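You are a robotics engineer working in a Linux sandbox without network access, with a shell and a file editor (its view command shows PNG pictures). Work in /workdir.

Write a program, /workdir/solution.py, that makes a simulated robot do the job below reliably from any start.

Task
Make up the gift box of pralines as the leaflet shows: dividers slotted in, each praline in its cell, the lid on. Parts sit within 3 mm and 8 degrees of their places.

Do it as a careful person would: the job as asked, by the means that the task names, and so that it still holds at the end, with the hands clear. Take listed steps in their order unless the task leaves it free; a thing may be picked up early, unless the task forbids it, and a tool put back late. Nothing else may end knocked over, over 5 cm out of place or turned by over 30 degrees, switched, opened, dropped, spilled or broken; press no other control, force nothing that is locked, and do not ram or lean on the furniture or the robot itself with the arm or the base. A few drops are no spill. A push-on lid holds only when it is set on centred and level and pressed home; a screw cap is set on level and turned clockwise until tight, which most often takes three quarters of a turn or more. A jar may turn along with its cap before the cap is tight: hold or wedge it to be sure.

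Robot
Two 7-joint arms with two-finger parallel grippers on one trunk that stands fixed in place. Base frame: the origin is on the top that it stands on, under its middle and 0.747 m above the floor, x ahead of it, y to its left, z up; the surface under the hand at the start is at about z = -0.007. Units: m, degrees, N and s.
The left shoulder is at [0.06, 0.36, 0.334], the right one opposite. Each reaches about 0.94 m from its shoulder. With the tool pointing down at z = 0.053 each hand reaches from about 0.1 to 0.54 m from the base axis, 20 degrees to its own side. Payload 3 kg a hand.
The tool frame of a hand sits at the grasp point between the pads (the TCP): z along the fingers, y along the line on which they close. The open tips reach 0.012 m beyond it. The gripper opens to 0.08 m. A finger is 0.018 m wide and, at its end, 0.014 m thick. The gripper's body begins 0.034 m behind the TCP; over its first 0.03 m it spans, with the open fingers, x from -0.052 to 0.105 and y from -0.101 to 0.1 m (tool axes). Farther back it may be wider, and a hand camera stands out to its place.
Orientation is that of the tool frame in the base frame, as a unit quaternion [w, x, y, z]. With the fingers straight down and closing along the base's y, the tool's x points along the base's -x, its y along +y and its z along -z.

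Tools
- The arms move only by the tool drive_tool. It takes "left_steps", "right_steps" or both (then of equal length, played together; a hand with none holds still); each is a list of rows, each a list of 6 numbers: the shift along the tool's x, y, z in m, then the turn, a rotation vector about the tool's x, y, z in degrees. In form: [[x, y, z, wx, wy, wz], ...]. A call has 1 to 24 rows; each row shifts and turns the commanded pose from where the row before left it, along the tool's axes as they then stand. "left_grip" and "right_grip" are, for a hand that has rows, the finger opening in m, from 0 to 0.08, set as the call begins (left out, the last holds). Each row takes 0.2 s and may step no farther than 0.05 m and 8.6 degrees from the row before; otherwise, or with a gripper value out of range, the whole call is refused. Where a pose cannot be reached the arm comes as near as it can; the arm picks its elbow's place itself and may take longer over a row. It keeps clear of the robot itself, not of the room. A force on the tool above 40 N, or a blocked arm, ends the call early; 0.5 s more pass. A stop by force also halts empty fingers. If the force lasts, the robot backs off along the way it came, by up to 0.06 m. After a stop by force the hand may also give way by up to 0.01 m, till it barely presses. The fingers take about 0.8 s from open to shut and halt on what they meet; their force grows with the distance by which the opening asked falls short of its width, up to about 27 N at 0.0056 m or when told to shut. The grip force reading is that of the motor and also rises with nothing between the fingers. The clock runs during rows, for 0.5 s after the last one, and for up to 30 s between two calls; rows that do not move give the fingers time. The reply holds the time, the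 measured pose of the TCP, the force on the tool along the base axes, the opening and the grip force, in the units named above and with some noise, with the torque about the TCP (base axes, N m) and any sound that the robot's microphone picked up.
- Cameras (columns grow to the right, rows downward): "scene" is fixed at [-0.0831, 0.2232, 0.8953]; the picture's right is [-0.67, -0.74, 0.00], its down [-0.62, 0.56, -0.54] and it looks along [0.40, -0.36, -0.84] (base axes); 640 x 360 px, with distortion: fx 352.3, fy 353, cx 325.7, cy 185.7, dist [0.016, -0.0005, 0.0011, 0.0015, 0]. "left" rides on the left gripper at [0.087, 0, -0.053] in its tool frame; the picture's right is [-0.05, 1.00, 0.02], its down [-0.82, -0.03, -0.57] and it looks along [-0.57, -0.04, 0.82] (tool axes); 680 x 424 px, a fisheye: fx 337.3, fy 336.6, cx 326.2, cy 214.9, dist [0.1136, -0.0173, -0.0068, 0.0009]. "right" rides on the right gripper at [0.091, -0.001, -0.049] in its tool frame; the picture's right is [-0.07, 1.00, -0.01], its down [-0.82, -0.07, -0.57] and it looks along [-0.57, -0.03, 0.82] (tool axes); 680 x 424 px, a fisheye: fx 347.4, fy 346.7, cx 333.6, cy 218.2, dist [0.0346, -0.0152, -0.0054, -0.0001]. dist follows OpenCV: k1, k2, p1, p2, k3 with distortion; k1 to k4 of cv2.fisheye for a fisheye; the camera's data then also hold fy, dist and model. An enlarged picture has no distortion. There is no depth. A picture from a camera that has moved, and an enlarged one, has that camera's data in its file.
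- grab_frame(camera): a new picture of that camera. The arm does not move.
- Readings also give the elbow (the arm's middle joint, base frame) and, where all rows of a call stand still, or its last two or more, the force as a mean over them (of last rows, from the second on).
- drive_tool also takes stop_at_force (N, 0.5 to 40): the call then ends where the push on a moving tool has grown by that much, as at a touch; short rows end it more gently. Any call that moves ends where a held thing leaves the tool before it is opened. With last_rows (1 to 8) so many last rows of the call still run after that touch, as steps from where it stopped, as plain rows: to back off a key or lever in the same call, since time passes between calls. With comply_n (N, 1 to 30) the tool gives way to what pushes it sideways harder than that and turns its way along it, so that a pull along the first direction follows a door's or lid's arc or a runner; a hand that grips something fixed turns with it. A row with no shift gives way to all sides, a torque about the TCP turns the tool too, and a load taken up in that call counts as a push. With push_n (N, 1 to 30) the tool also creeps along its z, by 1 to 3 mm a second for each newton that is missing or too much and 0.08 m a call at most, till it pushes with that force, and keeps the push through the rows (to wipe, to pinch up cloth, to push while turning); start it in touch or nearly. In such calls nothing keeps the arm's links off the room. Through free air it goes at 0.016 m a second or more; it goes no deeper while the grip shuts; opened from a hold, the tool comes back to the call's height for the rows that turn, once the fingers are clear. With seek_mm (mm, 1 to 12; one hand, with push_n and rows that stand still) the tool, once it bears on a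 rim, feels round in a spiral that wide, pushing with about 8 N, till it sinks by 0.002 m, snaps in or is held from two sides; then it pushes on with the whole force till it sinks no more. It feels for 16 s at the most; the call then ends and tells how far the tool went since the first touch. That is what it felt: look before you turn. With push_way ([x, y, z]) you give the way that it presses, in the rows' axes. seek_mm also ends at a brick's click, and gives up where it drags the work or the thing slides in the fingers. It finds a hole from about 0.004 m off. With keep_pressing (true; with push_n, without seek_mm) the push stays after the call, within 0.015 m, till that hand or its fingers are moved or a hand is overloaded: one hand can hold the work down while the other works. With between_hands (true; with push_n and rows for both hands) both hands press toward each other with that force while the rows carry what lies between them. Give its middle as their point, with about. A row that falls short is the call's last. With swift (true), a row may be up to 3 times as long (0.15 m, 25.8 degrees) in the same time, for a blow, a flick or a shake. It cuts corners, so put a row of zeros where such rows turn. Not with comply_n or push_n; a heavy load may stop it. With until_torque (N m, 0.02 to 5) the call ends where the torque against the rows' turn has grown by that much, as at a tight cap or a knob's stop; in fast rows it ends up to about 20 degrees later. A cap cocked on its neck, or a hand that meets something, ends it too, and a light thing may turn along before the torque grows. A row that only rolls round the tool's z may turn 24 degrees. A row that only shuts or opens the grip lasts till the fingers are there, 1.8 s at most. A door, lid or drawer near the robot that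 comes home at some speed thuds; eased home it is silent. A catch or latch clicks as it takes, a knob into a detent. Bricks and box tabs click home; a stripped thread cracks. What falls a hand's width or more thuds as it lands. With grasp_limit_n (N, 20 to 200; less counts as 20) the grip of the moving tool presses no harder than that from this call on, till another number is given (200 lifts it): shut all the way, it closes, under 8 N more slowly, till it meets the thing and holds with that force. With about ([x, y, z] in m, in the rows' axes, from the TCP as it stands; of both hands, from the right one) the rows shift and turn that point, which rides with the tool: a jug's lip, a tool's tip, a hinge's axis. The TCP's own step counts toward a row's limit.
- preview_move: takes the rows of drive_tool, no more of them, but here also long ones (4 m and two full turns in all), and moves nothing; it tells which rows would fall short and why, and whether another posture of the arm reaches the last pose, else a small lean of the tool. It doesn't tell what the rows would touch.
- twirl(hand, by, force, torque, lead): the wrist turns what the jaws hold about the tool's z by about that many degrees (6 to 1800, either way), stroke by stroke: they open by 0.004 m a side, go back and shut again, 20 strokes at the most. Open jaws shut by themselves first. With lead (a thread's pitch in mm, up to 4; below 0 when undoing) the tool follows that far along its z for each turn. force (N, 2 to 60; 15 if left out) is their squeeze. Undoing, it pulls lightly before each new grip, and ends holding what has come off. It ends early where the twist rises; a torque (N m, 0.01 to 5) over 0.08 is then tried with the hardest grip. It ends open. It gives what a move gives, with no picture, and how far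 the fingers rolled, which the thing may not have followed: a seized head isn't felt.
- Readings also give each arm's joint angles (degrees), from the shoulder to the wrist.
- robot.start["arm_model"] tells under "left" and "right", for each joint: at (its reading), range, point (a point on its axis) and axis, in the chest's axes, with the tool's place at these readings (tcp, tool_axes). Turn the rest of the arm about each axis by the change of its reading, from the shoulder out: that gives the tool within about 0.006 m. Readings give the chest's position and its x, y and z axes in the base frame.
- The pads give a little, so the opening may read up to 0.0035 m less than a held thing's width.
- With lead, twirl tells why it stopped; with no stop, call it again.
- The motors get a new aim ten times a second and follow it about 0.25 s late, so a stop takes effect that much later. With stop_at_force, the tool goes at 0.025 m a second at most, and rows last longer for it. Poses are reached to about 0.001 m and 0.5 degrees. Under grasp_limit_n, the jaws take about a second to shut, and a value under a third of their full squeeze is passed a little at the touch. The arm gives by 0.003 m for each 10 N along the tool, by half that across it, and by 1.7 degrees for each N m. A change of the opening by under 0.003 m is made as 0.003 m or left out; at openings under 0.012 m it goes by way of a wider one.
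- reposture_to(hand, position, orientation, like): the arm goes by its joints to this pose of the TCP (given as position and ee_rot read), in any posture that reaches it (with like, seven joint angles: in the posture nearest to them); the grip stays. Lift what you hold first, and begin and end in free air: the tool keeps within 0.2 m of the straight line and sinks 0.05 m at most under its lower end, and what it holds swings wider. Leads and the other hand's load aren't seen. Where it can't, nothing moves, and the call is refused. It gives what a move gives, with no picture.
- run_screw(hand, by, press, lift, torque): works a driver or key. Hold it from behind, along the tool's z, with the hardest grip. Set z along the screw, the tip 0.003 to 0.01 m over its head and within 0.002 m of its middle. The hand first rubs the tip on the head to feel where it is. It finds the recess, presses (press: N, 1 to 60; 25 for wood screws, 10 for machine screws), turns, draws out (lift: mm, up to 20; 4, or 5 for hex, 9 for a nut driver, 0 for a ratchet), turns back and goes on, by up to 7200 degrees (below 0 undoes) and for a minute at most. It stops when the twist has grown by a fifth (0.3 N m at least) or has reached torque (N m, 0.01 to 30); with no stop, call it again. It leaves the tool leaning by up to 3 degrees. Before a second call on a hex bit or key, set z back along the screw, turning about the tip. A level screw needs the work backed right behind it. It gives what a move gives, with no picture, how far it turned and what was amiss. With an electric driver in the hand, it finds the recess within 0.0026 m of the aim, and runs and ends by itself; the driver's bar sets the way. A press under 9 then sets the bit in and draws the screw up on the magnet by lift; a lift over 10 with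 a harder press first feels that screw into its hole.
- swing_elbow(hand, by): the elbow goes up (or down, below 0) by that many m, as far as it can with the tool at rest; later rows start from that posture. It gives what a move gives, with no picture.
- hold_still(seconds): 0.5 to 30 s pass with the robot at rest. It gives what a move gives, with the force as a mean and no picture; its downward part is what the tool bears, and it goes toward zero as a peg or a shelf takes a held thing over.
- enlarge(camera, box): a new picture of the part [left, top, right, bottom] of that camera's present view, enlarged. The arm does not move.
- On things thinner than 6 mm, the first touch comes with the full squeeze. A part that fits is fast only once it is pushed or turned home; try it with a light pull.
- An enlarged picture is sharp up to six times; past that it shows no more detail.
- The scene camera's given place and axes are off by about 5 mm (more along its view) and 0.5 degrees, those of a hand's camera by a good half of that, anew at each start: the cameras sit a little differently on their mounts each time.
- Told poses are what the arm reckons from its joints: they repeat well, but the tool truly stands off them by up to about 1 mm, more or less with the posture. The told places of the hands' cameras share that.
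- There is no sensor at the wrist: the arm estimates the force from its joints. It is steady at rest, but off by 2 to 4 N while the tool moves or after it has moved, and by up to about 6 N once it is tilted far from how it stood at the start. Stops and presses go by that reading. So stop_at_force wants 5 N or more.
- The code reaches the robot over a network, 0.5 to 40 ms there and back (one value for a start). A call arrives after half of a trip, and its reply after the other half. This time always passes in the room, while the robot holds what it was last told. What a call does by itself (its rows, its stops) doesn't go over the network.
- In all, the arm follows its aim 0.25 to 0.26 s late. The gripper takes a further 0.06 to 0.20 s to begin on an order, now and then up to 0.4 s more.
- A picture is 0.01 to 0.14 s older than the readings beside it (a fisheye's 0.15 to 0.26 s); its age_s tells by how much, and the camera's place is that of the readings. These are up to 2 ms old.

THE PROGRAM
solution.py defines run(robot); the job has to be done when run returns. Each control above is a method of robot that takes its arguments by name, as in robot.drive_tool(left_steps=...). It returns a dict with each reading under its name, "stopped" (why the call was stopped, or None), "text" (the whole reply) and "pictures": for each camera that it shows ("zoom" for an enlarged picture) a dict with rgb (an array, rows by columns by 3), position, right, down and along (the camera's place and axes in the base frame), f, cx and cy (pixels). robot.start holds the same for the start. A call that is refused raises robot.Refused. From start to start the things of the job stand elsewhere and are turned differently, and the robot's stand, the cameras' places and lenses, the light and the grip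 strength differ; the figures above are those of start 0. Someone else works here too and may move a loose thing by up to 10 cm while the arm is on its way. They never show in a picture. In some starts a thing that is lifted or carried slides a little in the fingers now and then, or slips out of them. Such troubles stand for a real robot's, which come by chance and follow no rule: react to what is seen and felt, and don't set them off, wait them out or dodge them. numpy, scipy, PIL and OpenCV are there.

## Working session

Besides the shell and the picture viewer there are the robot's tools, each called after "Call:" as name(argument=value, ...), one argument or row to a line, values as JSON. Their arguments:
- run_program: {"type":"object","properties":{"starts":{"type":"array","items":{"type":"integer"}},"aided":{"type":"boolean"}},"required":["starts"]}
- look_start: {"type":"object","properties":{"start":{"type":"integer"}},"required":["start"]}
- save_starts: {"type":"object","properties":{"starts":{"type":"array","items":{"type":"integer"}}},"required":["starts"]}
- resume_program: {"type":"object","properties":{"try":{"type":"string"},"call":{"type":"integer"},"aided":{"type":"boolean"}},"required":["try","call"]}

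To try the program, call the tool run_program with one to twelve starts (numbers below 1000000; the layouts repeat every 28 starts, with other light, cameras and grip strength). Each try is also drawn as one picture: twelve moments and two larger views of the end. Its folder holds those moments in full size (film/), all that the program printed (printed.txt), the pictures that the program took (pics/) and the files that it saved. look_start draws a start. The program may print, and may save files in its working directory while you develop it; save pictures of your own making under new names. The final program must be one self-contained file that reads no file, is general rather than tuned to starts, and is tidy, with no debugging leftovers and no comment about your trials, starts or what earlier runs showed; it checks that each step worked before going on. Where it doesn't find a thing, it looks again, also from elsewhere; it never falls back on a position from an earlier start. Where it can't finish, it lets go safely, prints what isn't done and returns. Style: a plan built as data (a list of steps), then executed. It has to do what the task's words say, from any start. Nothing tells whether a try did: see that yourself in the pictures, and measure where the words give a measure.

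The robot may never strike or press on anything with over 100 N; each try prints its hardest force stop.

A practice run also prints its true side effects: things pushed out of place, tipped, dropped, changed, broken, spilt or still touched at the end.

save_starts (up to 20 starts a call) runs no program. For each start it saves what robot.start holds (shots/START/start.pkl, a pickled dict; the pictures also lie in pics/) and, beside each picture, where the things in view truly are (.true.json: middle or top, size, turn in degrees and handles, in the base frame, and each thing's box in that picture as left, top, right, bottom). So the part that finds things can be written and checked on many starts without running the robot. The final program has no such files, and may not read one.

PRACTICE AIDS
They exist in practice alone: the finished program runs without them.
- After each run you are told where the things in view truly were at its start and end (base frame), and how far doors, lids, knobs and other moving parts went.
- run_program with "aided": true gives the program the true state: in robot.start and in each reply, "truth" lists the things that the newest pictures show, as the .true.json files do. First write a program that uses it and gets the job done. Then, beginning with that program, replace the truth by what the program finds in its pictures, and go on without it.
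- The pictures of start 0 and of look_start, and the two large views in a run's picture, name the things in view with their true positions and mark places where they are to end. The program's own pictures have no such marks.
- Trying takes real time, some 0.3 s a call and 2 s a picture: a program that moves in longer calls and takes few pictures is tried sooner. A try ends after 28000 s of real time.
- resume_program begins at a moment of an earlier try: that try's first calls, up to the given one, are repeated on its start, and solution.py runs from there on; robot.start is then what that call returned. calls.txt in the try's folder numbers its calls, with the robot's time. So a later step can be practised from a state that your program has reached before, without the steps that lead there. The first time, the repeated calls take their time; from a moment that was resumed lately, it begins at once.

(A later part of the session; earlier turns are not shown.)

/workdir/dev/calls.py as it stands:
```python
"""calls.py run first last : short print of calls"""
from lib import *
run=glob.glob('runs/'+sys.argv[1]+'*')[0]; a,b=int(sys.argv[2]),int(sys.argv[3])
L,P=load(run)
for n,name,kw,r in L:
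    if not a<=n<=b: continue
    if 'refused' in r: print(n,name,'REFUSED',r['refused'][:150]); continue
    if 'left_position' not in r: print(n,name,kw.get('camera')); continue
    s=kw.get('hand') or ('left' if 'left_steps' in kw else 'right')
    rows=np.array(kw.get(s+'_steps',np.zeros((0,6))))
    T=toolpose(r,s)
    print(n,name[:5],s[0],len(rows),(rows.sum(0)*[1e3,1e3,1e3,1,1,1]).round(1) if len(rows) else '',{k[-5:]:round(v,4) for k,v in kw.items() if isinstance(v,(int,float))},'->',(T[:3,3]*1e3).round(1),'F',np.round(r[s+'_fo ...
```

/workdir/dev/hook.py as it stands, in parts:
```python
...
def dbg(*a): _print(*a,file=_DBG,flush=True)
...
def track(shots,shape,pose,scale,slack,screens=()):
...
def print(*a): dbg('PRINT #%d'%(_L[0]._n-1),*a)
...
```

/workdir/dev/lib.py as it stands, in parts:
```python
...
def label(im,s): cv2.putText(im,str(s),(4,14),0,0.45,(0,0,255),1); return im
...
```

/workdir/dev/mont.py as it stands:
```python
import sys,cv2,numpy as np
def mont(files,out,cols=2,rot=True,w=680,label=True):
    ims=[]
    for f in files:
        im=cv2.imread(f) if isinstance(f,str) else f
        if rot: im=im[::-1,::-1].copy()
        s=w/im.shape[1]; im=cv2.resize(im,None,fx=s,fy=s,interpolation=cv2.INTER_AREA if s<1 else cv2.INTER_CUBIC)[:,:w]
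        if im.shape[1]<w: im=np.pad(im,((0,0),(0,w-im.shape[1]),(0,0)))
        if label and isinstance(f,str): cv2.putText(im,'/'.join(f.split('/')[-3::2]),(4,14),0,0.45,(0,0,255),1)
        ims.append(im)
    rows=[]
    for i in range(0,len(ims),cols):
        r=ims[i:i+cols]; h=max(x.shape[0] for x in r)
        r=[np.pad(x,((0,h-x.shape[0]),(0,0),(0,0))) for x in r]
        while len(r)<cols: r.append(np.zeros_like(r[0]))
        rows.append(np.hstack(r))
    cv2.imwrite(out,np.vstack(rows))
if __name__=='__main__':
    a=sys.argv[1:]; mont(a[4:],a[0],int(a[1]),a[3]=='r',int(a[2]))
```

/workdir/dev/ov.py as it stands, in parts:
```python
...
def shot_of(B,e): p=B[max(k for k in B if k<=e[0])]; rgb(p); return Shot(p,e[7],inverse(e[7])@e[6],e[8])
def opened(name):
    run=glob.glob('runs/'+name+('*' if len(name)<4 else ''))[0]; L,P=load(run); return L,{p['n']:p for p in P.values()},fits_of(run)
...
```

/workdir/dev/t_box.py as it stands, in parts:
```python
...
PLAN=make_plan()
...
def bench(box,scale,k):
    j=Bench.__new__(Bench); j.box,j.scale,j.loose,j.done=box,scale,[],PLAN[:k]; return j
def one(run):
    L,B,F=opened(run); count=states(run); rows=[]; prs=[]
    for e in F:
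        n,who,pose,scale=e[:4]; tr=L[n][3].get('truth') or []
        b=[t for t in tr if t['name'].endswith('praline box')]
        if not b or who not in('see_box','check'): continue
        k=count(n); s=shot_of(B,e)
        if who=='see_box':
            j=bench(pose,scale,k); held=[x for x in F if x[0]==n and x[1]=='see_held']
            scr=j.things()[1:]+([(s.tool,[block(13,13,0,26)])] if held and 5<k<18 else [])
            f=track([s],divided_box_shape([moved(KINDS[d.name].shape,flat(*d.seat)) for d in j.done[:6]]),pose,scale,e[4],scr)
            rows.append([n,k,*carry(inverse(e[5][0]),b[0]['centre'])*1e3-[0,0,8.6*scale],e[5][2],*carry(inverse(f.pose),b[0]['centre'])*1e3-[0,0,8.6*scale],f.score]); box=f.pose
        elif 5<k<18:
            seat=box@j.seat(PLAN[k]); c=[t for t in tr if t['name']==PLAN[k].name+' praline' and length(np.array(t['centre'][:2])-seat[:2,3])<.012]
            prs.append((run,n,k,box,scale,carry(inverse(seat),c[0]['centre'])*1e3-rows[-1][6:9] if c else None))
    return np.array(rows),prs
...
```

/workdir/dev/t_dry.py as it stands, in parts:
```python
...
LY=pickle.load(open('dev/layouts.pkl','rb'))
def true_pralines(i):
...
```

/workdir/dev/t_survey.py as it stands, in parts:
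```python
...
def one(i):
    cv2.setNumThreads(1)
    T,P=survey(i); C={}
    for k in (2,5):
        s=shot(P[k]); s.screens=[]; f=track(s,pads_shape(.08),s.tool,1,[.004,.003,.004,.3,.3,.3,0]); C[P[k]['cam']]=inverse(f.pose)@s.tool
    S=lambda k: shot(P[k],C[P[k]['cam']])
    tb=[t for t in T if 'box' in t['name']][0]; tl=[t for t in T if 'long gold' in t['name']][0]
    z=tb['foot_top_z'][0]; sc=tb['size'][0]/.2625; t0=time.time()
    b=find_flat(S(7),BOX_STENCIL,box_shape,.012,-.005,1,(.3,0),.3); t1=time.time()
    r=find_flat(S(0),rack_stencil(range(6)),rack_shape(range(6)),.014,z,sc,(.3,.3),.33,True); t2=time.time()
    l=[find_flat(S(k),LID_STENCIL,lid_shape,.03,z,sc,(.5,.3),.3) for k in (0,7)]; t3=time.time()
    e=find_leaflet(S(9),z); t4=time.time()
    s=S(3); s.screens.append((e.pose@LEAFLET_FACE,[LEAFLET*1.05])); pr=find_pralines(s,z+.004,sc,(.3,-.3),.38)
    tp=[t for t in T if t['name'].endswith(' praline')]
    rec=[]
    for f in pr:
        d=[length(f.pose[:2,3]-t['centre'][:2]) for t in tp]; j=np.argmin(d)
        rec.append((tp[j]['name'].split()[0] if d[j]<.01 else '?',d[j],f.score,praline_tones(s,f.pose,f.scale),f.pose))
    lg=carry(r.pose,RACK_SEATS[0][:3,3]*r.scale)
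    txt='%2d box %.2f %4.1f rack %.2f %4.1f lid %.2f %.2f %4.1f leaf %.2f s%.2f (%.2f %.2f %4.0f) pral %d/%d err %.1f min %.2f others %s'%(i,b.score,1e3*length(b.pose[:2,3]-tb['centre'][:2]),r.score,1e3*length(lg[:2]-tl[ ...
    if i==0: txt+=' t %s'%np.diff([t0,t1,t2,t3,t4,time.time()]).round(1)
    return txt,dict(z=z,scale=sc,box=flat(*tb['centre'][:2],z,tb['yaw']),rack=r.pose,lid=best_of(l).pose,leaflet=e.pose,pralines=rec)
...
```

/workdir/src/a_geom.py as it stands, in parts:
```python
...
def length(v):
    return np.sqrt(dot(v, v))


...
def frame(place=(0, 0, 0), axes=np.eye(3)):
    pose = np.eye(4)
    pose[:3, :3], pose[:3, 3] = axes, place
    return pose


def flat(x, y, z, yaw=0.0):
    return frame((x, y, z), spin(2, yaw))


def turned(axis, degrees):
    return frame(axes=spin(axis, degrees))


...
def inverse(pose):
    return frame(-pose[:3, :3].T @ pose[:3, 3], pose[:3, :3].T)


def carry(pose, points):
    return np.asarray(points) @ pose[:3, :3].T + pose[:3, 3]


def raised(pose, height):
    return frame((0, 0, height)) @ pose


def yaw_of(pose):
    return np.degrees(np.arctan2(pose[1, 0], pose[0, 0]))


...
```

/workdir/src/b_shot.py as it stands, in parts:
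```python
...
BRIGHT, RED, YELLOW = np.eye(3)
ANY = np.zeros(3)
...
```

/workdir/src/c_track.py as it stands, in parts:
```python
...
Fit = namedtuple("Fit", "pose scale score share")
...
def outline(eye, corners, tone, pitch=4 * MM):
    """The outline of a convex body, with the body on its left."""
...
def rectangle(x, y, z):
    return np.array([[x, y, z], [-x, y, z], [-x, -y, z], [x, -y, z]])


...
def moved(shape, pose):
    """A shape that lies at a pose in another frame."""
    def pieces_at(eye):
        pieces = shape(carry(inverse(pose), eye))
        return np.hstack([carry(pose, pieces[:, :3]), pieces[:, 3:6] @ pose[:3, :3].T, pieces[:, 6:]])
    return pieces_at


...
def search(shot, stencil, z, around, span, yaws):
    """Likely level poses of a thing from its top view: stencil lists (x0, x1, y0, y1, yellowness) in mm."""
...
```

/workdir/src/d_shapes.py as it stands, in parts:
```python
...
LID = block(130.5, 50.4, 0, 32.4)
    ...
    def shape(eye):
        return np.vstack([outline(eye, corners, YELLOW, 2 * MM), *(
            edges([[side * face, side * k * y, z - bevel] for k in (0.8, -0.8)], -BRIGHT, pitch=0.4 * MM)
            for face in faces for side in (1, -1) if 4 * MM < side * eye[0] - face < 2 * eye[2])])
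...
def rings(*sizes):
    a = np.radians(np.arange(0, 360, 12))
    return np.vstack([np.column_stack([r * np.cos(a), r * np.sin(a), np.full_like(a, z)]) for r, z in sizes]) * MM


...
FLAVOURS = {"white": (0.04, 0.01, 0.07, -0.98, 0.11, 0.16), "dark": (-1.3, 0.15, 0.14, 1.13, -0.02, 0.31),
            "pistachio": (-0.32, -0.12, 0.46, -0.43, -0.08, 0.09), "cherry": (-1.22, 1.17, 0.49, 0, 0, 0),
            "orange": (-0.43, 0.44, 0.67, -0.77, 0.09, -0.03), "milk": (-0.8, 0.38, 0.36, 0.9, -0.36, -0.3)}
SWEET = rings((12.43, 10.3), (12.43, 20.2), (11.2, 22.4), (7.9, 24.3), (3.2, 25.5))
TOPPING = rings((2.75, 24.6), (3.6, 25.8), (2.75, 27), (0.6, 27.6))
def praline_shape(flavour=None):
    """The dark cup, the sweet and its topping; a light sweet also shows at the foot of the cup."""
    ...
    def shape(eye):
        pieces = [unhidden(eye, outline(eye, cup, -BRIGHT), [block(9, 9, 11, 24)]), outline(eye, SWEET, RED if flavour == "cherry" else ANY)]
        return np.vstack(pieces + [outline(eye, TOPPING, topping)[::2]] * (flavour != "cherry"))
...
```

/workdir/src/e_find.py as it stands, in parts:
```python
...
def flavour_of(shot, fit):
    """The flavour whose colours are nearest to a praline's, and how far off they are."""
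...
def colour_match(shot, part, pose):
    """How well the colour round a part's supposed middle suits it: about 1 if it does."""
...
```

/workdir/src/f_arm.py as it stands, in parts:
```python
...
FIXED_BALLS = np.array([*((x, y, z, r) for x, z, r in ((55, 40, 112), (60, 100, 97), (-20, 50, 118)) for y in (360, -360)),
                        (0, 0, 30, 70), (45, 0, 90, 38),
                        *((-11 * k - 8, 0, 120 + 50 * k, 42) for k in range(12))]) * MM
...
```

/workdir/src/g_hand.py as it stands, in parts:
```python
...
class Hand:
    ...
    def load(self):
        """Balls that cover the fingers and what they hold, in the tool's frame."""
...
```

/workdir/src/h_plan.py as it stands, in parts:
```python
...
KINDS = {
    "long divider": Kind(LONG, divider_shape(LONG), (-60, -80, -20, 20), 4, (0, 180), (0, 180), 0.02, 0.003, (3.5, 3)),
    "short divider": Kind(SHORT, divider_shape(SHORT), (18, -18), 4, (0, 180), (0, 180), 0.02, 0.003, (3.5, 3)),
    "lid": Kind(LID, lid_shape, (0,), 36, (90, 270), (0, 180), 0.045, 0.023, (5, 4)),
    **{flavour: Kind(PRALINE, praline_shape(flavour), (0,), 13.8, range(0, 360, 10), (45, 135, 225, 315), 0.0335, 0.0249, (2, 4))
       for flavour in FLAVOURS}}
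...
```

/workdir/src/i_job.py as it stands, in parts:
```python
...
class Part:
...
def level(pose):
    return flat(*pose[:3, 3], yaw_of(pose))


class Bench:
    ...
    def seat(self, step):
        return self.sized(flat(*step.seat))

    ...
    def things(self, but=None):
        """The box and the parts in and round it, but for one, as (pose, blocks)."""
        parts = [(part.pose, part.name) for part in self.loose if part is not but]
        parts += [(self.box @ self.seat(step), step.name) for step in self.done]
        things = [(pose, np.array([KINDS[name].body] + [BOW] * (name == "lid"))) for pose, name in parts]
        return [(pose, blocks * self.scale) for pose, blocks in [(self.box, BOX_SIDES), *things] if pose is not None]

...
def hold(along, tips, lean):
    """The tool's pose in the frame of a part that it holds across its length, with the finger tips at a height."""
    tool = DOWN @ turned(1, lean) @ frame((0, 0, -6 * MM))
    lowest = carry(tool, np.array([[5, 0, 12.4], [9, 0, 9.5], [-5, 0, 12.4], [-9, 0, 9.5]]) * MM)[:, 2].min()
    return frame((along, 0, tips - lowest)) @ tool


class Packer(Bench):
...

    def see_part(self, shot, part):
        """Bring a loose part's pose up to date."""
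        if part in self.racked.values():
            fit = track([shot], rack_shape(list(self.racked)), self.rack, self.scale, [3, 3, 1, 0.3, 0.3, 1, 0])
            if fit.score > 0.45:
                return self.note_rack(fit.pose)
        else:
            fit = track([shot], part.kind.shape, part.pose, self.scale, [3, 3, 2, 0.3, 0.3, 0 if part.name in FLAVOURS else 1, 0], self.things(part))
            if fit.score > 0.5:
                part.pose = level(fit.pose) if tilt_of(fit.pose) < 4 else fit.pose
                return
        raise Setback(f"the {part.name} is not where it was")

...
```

```bash
cd /workdir; python - <<'E'
s=open('dev/t_box.py').read()
s=s.replace("if held and 5<k<18 else [])","if held and 5<k<18 else [(held[0][5][0]@inverse(turned(2,90)@hold(0,.036*scale,0)),[LID*scale])] if held and k==18 else [])")
s=s.replace("[moved(KINDS[d.name].shape,flat(*d.seat)) for d in j.done[:6]]","[moved(lambda eye,d=d:KINDS[d.name].shape(eye)[::int(os.environ.get('T',1))],flat(*d.seat)) for d in j.done[int(os.environ.get('S',0)):6]]")
open('dev/t_box.py','w').write(s)
E
for v in "1 1" "1 2" "1 3"; do set -- $v; S=$1 T=$2 python dev/t_box.py 033 | sed -n '2p;4p;6p'; done | head -c 2000
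```

```text
0 76 rms [0.63 0.83 0.82] max [1.4 1.8 1.9] score [0.6  0.68 0.76]
6 111 rms [0.74 0.71 0.71] max [2.2 1.9 2.1] score [0.59 0.67 0.73]
18 4 rms [0.5  0.36 0.42] max [0.8 0.5 0.5] score [0.46 0.55 0.8 ]
0 76 rms [0.62 0.83 0.76] max [1.4 1.8 1.7] score [0.59 0.71 0.78]
6 111 rms [0.69 0.7  0.61] max [2.2 2.  1.5] score [0.62 0.69 0.76]
18 4 rms [0.52 0.36 0.42] max [0.8 0.5 0.6] score [0.47 0.57 0.81]
0 76 rms [0.62 0.83 0.75] max [1.4 1.8 1.7] score [0.6  0.71 0.79]
6 111 rms [0.68 0.69 0.61] max [2.1 2.  1.5] score [0.64 0.69 0.77]
18 4 rms [0.5  0.37 0.41] max [0.8 0.5 0.6] score [0.48 0.58 0.82]
```

```bash
cd /workdir; cat > dev/t_chk.py <<'E'
from t_box import *
PR=pickle.load(open('dev/prs.pkl','rb')); O={r:opened(r) for r in {p[0] for p in PR}}
def sweet_only(fl):
    top=np.sign(FLAVOURS[fl][3])*BRIGHT
    return lambda eye: np.vstack([outline(eye,SWEET,RED if fl=='cherry' else ANY)]+[outline(eye,TOPPING,top)[::2]]*(fl!='cherry'))
for name,mk,sl in (('old',praline_shape,[1.5,1.5,1,.5,.5,.5,0]),('tight z',praline_shape,[1.5,1.5,.3,.5,.5,0,0]),('sweet',sweet_only,[1.5,1.5,.3,.5,.5,0,0])):
    E=[]; bad=[]; S={}
    for run,n,k,box,scale,true in PR:
        L,B,F=O[run]; e=[x for x in F if x[0]==n and x[1]=='check'][0]; s=shot_of(B,e); j=bench(level(box),scale,k); seat=box@j.seat(PLAN[k])
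        f=track([s],mk(PLAN[k].name),seat,scale,sl,j.things()); off=(inverse(seat)@f.pose)[:2,3]*1e3; S.setdefault(PLAN[k].name[:2],[]).append(f.score)
        if true is not None: E.append(off-true[:2])
        if length(off)>1.9: bad.append('%s#%d%s %.1f/%s'%(run[-2:],n,PLAN[k].name[:2],length(off),'%.1f'%length(true[:2]) if true is not None else '?'))
    E=np.array(E); print(name,len(E),np.sqrt((E**2).mean(0)).round(2),length(E).max().round(1),{k:round(float(min(v)),2) for k,v in S.items()},bad)
E
python dev/t_chk.py | head -c 2000
```

```text
old 28 [1.12 0.97] 4.6 {'wh': 0.75, 'da': 0.67, 'pi': 0.74, 'ch': 0.54, 'or': 0.64, 'mi': 0.71} ['32#242wh 2.0/2.5', '36#244wh 3.1/4.3', '36#284wh 3.8/5.3', '36#456ch 3.4/5.6', '36#543mi 2.4/?', '41#411da 3.4/7.9', '41#522ch 2.0/1.9', '41#553ch 2.6/5.7', '41#679mi 3.0/?', '46#478ch 2.5/2.7']
tight z 28 [0.79 0.66] 2.4 {'wh': 0.74, 'da': 0.67, 'pi': 0.73, 'ch': 0.5, 'or': 0.63, 'mi': 0.69} ['32#242wh 2.1/2.5', '36#244wh 3.4/4.3', '36#284wh 4.0/5.3', '36#307wh 2.0/2.4', '36#456ch 4.2/5.6', '36#543mi 2.8/?', '41#411da 5.6/7.9', '41#470pi 2.0/1.8', '41#553ch 3.6/5.7', '41#630or 2.0/?', '41#679mi 4.4/?', '46#422pi 2.0/2.3', '46#478ch 2.7/2.7']
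sweet 28 [0.83 0.63] 2.3 {'wh': 0.9, 'da': 0.69, 'pi': 0.89, 'ch': 0.64, 'or': 0.94, 'mi': 0.72} ['32#242wh 2.1/2.5', '36#244wh 3.4/4.3', '36#284wh 3.9/5.3', '36#307wh 2.1/2.4', '36#456ch 3.8/5.6', '36#543mi 2.8/?', '41#411da 5.6/7.9', '41#470pi 2.0/1.8', '41#553ch 3.6/5.7', '41#630or 2.0/?', '41#679mi 4.4/?', '46#422pi 2.0/2.3', '46#478ch 2.6/2.7']
```

```bash
cd /workdir; for n in 411 553 679; do grep -B12 "^#$n check" runs/033_start41/dbg.txt | grep -E 'see_held|lean' | cut -c1-100; python dev/calls.py 033_start41 $((n-3)) $((n-1)) j | cut -c1-170; done; python dev/ov.py 033_start41 3 450 180 170 480 424 407 549 675 411 553 679
```

```text
    left [ 0.1737 -0.2041  0.0037] lean -18 [  8.  63.  66. 122. -72.  39. -13.]
   #401 see_held [-0.5  0.1 -0.2 -0.   0.8  0. ] score 0.57 share 0.73
   #405 see_held [-3.6  0.   3.4  0.   1.3 -0. ] score 0.46 share 0.80
   #407 see_held [-6.5  0.2  6.2 -0.   2.   0. ] score 0.47 share 0.80
408 drive l 13 [ 9.5 -0.1 15.3 -0.  -0.9 -0.1] {'force': 7} -> [327.   96.   32.2] F [0. 0. 3.] o 0.0224  [ -51.   62.   61.  152. -105.   32.    8.]
409 drive l 1 [0. 0. 0. 0. 0. 0.] {'_grip': 0.0324} -> [327.   96.   32.2] F [0. 1. 3.] o 0.0324  [ -51.   62.   61.  152. -105.   32.    8.]
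410 drive l 6 [-15.4   0.1 -42.3   0.    0.    0. ] {} -> [326.7  95.9  76.8] F [-0.  1.  0.] o 0.0324  [-57.  57.  70. 156. -95.  33.   3.]
    left [ 0.0475 -0.2145  0.004 ] lean -18 [-16. -68. 110. 125.  95.  48. -42.]
   #539 see_held [-0.  -0.  -0.5 -0.  -1.  -0. ] score 0.77 share 0.65
   #547 see_held [-0.9  0.   0.2 -0.  -3.6  0. ] score 0.81 share 0.63
   #549 see_held [-3.5 -0.1  2.9  0.   0.3 -0. ] score 0.59 share 0.69
550 drive l 18 [ 8.4  0.7 15.4 -0.1 -3.9  0.1] {'force': 7} -> [282.4 139.8  30.6] F [ 1. -1.  2.] o 0.0226  [-50.  56.  67. 154. -70.  50. -99.]
551 drive l 1 [0. 0. 0. 0. 0. 0.] {'_grip': 0.0326} -> [282.4 139.8  30.6] F [ 2. -1.  2.] o 0.0328  [-50.  56.  67. 154. -70.  50. -99.]
552 drive l 6 [-14.1  -0.  -42.7   0.    0.    0. ] {} -> [282.4 140.5  74.9] F [ 2. -0.  1.] o 0.0328  [ -57.   55.   78.  157.  -63.   55. -101.]
    left [ 0.1151 -0.054   0.0037] lean -18 [  7.  32.  64. 148. -28.  26. -85.]
   #669 see_held [-1.2 -0.1  2.6  0.  -4.5 -0. ] score 0.51 share 0.72
   #673 see_held [-1.3  0.1  2.9 -0.  -6.7 -0. ] score 0.53 share 0.74
   #675 see_held [-1.3  0.1  3.1 -0.  -6.8 -0. ] score 0.52 share 0.75
676 drive l 12 [ 3.3 -0.  18.9 -0.   0.2  0.1] {'force': 7} -> [278.7  86.   31.2] F [0. 0. 4.] o 0.0224  [-22.  33.  55. 154. -54.  27. -98.]
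677 drive l 1 [0. 0. 0. 0. 0. 0.] {'_grip': 0.0324} -> [278.3  86.   30.6] F [1. 1. 3.] o 0.0324  [-21.  33.  54. 154. -55.  27. -98.]
678 drive l 6 [ -8.5  -0.1 -44.2   0.    0.    0. ] {} -> [278.1  86.6  75.7] F [1. 2. 0.] o 0.0324  [ -36.   29.   72.  157.  -44.   31. -104.]
```

View /workdir/v/a.png

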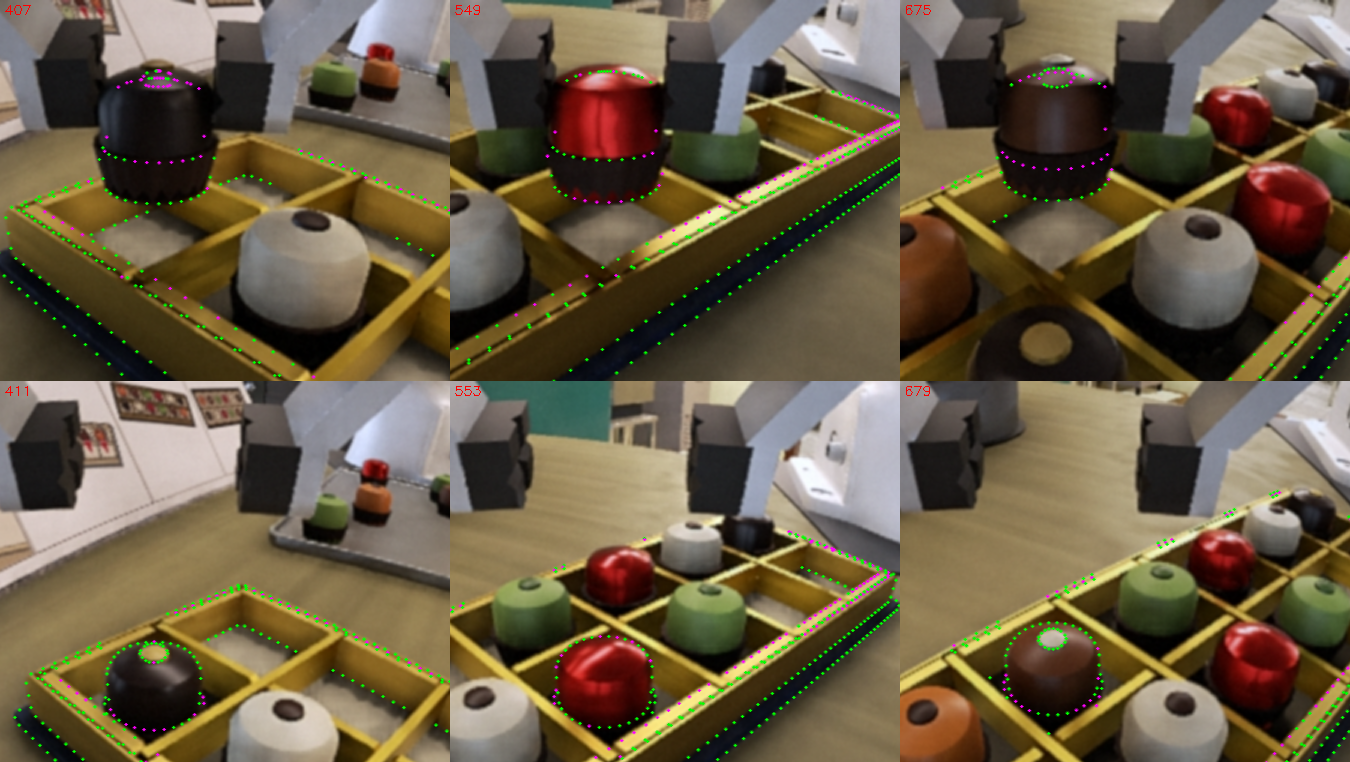

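```bash
cd /workdir; cat > dev/t_held.py <<'E'
from t_box import *
D=[]
for run in [r[5:] for a in sys.argv[1:] for r in sorted(glob.glob('runs/'+a+'*'))]:
    L,B,F=opened(run); T=open('runs/'+run+'/dbg.txt').read()
    picks=[(int(n),name,float(lean)) for n,name,lean in re.findall(r'^#(\d+) choose (\w+).*\n.*lean (\S+)',T,re.M)]; prior=None; lastp=None
    for e in F:
        if e[1]!='see_held': continue
        p=max(x for x in picks if x[0]<e[0])
        if p[1] not in FLAVOURS: continue
        if p!=lastp: prior,lastp=inverse(e[7])@e[2],p
        g=hold(0,.0138*e[3],p[2]); c=[t for t in L[e[0]][3].get('truth') or [] if t['name']==p[1]+' praline' and length(t['centre']-e[7][:3,3])<.03]
        if c: D.append((run[-2:],e[0],p[1],shot_of(B,e),prior,g,e[3],np.array(c[0]['centre']),e[5][0]))
def rep(name,fn):
    E=[];S=[]
    for run,n,fl,s,prior,g,scale,c,old in D:
        pose,sc=fn(fl,s,prior,g,scale,old); E.append((carry(inverse(pose),c)-[0,0,.0129*scale])*1e3); S.append(sc)
    E=np.array(E); print(name,len(E),'mean',E.mean(0).round(2),'rms',np.sqrt((E**2).mean(0)).round(2),'max',np.abs(E).max(0).round(1),np.percentile(S,[0,10,50]).round(2))
rep('old',lambda fl,s,prior,g,scale,old:(old@inverse(g),0))
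rep('prior',lambda fl,s,prior,g,scale,old:(s.tool@prior@inverse(g),0))
for sl in ([.3,.3,1.5,.1,1,0,0],[.6,.3,1.5,.1,1.5,0,0],[.7,.3,.7,.1,1,0,0],[1,.3,.7,.1,.4,.2,0]):
    def fn(fl,s,prior,g,scale,old):
        pv=level(g); f=track([s],moved(praline_shape(fl),frame(inverse(pv)[:3,3]/scale,pv[:3,:3].T)),s.tool@prior@inverse(g)@pv,scale,sl); return f.pose@inverse(pv),f.score
    rep(str(sl),fn)
E
python dev/t_held.py 033 | head -c 2000
```

```text
old 84 mean [-1.26  0.15  0.75] rms [1.69 0.49 1.2 ] max [7.8 1.2 4.6] [0. 0. 0.]
prior 84 mean [-0.53  0.05  0.39] rms [0.93 0.43 1.13] max [2.7 1.1 4.4] [0. 0. 0.]
[0.3, 0.3, 1.5, 0.1, 1, 0, 0] 84 mean [-0.69  0.14  0.29] rms [0.98 0.48 0.9 ] max [2.8 1.2 3.8] [0.32 0.58 0.75]
[0.6, 0.3, 1.5, 0.1, 1.5, 0, 0] 84 mean [-0.8   0.15  0.41] rms [1.04 0.48 0.93] max [2.8 1.2 3.6] [0.31 0.6  0.76]
[0.7, 0.3, 0.7, 0.1, 1, 0, 0] 84 mean [-0.78  0.15  0.39] rms [1.04 0.48 0.96] max [3.  1.2 3.6] [0.3  0.6  0.75]
[1, 0.3, 0.7, 0.1, 0.4, 0.2, 0] 84 mean [-0.78  0.15  0.42] rms [1.06 0.48 0.97] max [3.1 1.2 3.6] [0.32 0.59 0.75]
```

```bash
cd /workdir; cat > dev/y.py <<'E'
import sys; sys.argv[1:]=['033']
import io,contextlib
with contextlib.redirect_stdout(io.StringIO()):
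    from t_held import *
last=None
for run,n,fl,s,prior,g,scale,c,old in D:
    if last is prior: continue
    last=prior; e=(carry(inverse(s.tool@prior@inverse(g)),c)-[0,0,.0129*scale])*1e3
    print('%s#%d %s l%.0f (%.1f %.1f)'%(run,n,fl[:2],np.degrees(np.arcsin(g[2,0])),e[0],e[2]),end=' | ')
E
python dev/y.py | head -c 2000
```

```text
32#231 wh l22 (0.4 -0.7) | 36#235 wh l-10 (-0.6 -1.2) | 36#275 wh l-10 (0.1 -0.8) | 36#297 wh l-10 (-0.2 -0.8) | 36#353 da l-10 (-1.5 0.3) | 36#378 da l-0 (-1.0 -0.6) | 36#400 pi l-0 (-0.2 0.6) | 36#446 ch l-10 (-1.7 0.7) | 36#468 ch l-10 (-0.2 0.1) | 36#489 or l-0 (-0.5 -0.7) | 36#595 mi l22 (-0.2 1.8) | 41#290 wh l12 (-0.6 -0.1) | 41#334 wh l32 (0.4 0.4) | 41#367 da l32 (-0.8 -0.7) | 41#401 da l-18 (-0.3 0.7) | 41#439 da l-0 (0.0 -0.5) | 41#461 pi l12 (0.1 0.8) | 41#510 ch l-26 (-1.7 1.6) | 41#539 ch l-18 (-0.4 1.1) | 41#590 ch l-0 (-1.3 -0.0) | 41#644 or l42 (0.6 0.3) | 41#734 mi l32 (0.1 0.5) | 46#264 wh l12 (-0.1 1.4) | 46#288 wh l-10 (0.7 0.3) | 46#317 da l-0 (-1.0 1.0) | 46#385 da l-0 (-1.1 0.8) | 46#413 pi l-0 (-0.4 1.4) | 46#466 ch l12 (-2.7 3.9) | 
```

```bash
cd /workdir; cat > dev/t_part.py <<'E'
from t_box import *
D=[]
for run in [r[5:] for a in sys.argv[1:] for r in sorted(glob.glob('runs/'+a+'*'))]:
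    L,B,F=opened(run); T=open('runs/'+run+'/dbg.txt').read(); table=t0=float(re.search(r'table (\S+)',T)[1])
    picks=[(int(n),name) for n,name in re.findall(r'^#(\d+) choose (\w+)',T,re.M)]
    for e in F:
        if e[1]=='see_box': table+=.2*(e[5][0][2,3]-table)
        if e[1]!='see_part': continue
        p=max(x for x in picks if x[0]<e[0])
        c=[t for t in L[e[0]][3].get('truth') or [] if t['name']==p[1]+' praline' and length(t['centre']-e[2][:3,3])<.02]
        if c: D.append((run[-2:],e[0],p[1],shot_of(B,e),e[2],table,e[3],np.array(c[0]['centre']),e[5]))
    print(run,t0,round(table,4),[t['foot_top_z'] for t in L[0][3]['truth'] if t['name'].endswith('box')])
def rep(name,fn):
    E=[];S=[]
    for run,n,fl,s,prior,table,scale,c,old in D:
        f=Fit(*fn(fl,s,prior,table,scale,old)); E.append((carry(inverse(flat(*f.pose[:3,3],yaw_of(s.tool))),c)-[0,0,.0129*scale])*1e3); S.append(f.score)
    E=np.array(E); print(name,len(E),'mean',E.mean(0).round(2),'rms',np.sqrt((E**2).mean(0)).round(2),'max',np.abs(E).max(0).round(1),np.percentile(S,[0,10,50]).round(2))
rep('old',lambda fl,s,prior,table,scale,old:old)
for sl in (2,1,.5,.2):
    rep(str(sl),lambda fl,s,prior,table,scale,old:track([s],praline_shape(fl),flat(*prior[:2,3],table+.004),scale,[3,3,sl,.3,.3,0,0]))
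E
python dev/t_part.py 033 | head -c 2000
```

```text
033_start32 0.0003 0.0 [[-0.001, 0.017]]
033_start36 -0.0075 -0.0082 [[-0.008, 0.009]]
033_start41 -0.0002 -0.001 [[-0.001, 0.015]]
033_start46 -0.0076 -0.0083 [[-0.008, 0.01]]
old 66 mean [ 0.22 -0.18  0.26] rms [1.14 0.73 0.95] max [4.  2.4 3.2] [0.43 0.62 0.82]
2 66 mean [ 0.58 -0.18  0.49] rms [0.99 0.5  0.96] max [3.  1.9 3. ] [0.49 0.61 0.8 ]
1 66 mean [ 0.31 -0.18  0.17] rms [0.73 0.49 0.59] max [1.9 1.8 1.4] [0.43 0.57 0.79]
0.5 66 mean [ 0.01 -0.17 -0.16] rms [0.76 0.47 0.76] max [2.3 1.5 3.2] [0.4  0.51 0.79]
0.2 66 mean [-0.23 -0.17 -0.37] rms [1.2  0.47 1.01] max [6.9 1.5 4. ] [0.39 0.51 0.78]
```

```bash
cd /workdir; cat > dev/y.py <<'E'
import sys; sys.argv[1:]=['033','026','024']
import io,contextlib
with contextlib.redirect_stdout(io.StringIO()):
    from t_box import *
M={}; wrong=[]
for run in [r[5:] for a in sys.argv[1:] for r in sorted(glob.glob('runs/'+a+'*'))]:
    L,B,F=opened(run); T=open('runs/'+run+'/dbg.txt').read(); picks=[(int(n),name) for n,name in re.findall(r'^#(\d+) choose (\w+)',T,re.M)]
    for e in F:
        if e[1] not in('see_part','check'): continue
        fl=max(x for x in picks if x[0]<e[0])[1]
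        if fl not in FLAVOURS: continue
        s=shot_of(B,e); f=track([s],praline_shape(fl),level(e[2]),e[3],[3,3,.7,.3,.3,0,0]); g,miss=flavour_of(s,f)
        M.setdefault((e[1][:3],fl[:2]),[]).append((miss,colour_match(s,Part(fl,None,1),raised(f.pose,.0129)),f.score))
        if g!=fl: wrong.append((run,e[0],e[1],fl,g,round(miss,1),round(f.score,2)))
for k in sorted(M): a=np.array(M[k]); print(k,len(a),'miss',np.percentile(a[:,0],[50,100]).round(1),'cm',np.percentile(a[:,1],[0,50]).round(2),'sc',np.percentile(a[:,2],[0,50]).round(2))
print(wrong)
E
python dev/y.py | head -c 2500
```

```text
('che', 'ch') 6 miss [2.7 3.7] cm [0.73 0.9 ] sc [0.51 0.56]
('che', 'da') 7 miss [2.3 5. ] cm [0.9  0.97] sc [0.62 0.72]
('che', 'mi') 6 miss [1.5 2.1] cm [0.96 1.  ] sc [0.59 0.75]
('che', 'or') 4 miss [4.5 5.1] cm [0.96 0.99] sc [0.63 0.78]
('che', 'pi') 6 miss [1.9 3.1] cm [0.87 1.05] sc [0.74 0.76]
('che', 'wh') 8 miss [2.5 3.6] cm [0.9  0.98] sc [0.74 0.79]
('see', 'ch') 42 miss [2.  4.8] cm [0.76 0.93] sc [0.36 0.66]
('see', 'da') 39 miss [3.4 5.8] cm [0.8  0.98] sc [0.57 0.77]
('see', 'mi') 31 miss [1.5 4. ] cm [0.92 1.  ] sc [0.43 0.76]
('see', 'or') 29 miss [5.2 6.3] cm [0.71 0.96] sc [0.12 0.85]
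('see', 'pi') 33 miss [2.1 4.2] cm [0.8  1.01] sc [0.23 0.86]
('see', 'wh') 36 miss [2.5 3.4] cm [0.82 0.97] sc [0.71 0.87]
[('033_start36', 292, 'see_part', 'white', 'orange', np.float64(3.0), np.float64(0.82)), ('033_start36', 482, 'see_part', 'orange', 'cherry', np.float64(4.9), np.float64(0.9)), ('033_start36', 484, 'see_part', 'orange', 'cherry', np.float64(5.3), np.float64(0.88)), ('033_start36', 498, 'check', 'orange', 'cherry', np.float64(4.7), np.float64(0.87)), ('033_start36', 503, 'see_part', 'orange', 'cherry', np.float64(4.1), np.float64(0.92)), ('033_start36', 505, 'see_part', 'orange', 'cherry', np.float64(3.9), np.float64(0.92)), ('033_start36', 521, 'check', 'orange', 'cherry', np.float64(4.1), np.float64(0.63)), ('033_start41', 503, 'see_part', 'cherry', 'orange', np.float64(3.5), np.float64(0.73)), ('033_start41', 505, 'see_part', 'cherry', 'milk', np.float64(4.8), np.float64(0.72)), ('033_start41', 534, 'see_part', 'cherry', 'orange', np.float64(3.4), np.float64(0.76)), ('033_start41', 614, 'see_part', 'orange', 'cherry', np.float64(5.7), np.float64(0.87)), ('033_start41', 616, 'see_part', 'orange', 'cherry', np.float64(5.8), np.float64(0.84)), ('033_start41', 630, 'check', 'orange', 'cherry', np.float64(5.1), np.float64(0.84)), ('033_start41', 637, 'see_part', 'orange', 'cherry', np.float64(4.2), np.float64(0.77)), ('033_start41', 639, 'see_part', 'orange', 'cherry', np.float64(4.1), np.float64(0.79)), ('033_start41', 655, 'check', 'orange', 'cherry', np.float64(4.3), np.float64(0.73)), ('026_start13', 569, 'see_part', 'orange', 'cherry', np.float64(5.6), np.float64(0.86)), ('026_start13', 571, 'see_part', 'orange', 'cherry', np.float64(5.1), np.float64(0.85)), ('026_start13', 601, 'see_part', 'orange', 'cherry', np.float64(5.1), np.float64(0.85)), ('026_start13',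 603, 'see_part', 'orange', 'cherry', np.float64(5.2), np.float64(0.84)
```

```bash
cd /workdir; cat > dev/y.py <<'E'
from lib import *
from t_dry import true_pralines, LY
import json
ims=[]
for i in range(28):
    spots=np.array([c for n,c in true_pralines(i)]); spots=np.c_[spots[:,:2],0*spots[:,0]]
    room=lambda shift:(length(spots[:,None]+shift-FIXED_BALLS[:,:3])-FIXED_BALLS[:,3]).min()
    if room(0)>.052: continue
    shift=max(rings((35,0)),key=room); print(i,round(room(0),3),shift.round(3),round(room(shift),3))
    d=LY[i]; im=np.full((400,440,3),255,np.uint8); px=lambda p:np.int32(np.c_[170-np.atleast_2d(p)[:,1]*550,340-np.atleast_2d(p)[:,0]*550])
    T=[t for f in glob.glob('shots/%d/pics/*.true.json'%i) for t in (lambda x:x if isinstance(x,list) else x['things'])(json.load(open(f))) if 'tray' in t['name'] or t['name'].endswith('box')]
    for t in T:
        R=carry(flat(*t['centre'],t['yaw']),rectangle(t['size'][0]/2,t['size'][1]/2,0)); cv2.polylines(im,[px(R)],True,(0,0,0))
        if 'tray' in t['name']: cv2.polylines(im,[px(R+shift)],True,(0,0,255)); sz=t['size']
    lf=d['leaflet'] if i!=13 else flat(.329,-.103,0,-121); cv2.polylines(im,[px(carry(lf,[(-.216,0,0),(.216,0,0)]))],False,(255,0,0),2)
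    for s in spots: cv2.circle(im,px(s)[0],8,(0,120,0))
    for c,r in(((.06,-.36),.075),((0,0),.06)): cv2.circle(im,px(np.array(c))[0],int(r*550),(90,90,90),-1)
    ims.append(label(im,i))
print(sz); cv2.imwrite('v/a.png',np.hstack(ims[:3]))
E
python dev/y.py 2>&1 | tail -8 | head -c 1500
```

```text
4 0.024 [0.023 0.026 0.   ] 0.058
10 0.037 [0.023 0.026 0.   ] 0.071
13 0.039 [0.028 0.021 0.   ] 0.061
Traceback (most recent call last):
  File "/workdir/dev/y.py", line 19, in <module>
    print(sz); cv2.imwrite('v/a.png',np.hstack(ims[:3]))
          ^^
NameError: name 'sz' is not defined. Did you mean: 's'?
```

View /workdir/v/a.png

```text
The path /workdir/v/a.png does not exist. Please provide a valid path.
```

```bash
cd /workdir; python - <<'E'
s=open('dev/y.py').read()
s=s.replace("    for t in T:\n","    T+=[dict(name='tray',centre=c,yaw=y,size=[.25,.19]) for c,y in [TR[i]]]\n    for t in T:\n").replace("ims=[]","""ims=[]; TR={}
for run in glob.glob('runs/*_start*'):
    k=int(run.split('start')[1])%28
    if k in(4,10,13) and k not in TR:
        P=np.array([c[:2] for n,c in true_pralines(k)],np.float32); (x,y),(w,h),a=cv2.minAreaRect(P*1000); TR[k]=([x/1e3,y/1e3,0],a+90*(w<h)); print(k,w,h)""")
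open('dev/y.py','w').write(s)
E
python dev/y.py 2>&1 | tail -8 | head -c 1500
```

```text
13 184.89224243164062 145.38174438476562
4 197.47866821289062 149.85476684570312
10 185.5143585205078 140.94325256347656
4 0.024 [0.023 0.026 0.   ] 0.058
10 0.037 [0.023 0.026 0.   ] 0.071
13 0.039 [0.028 0.021 0.   ] 0.061
[0.25, 0.19]
```

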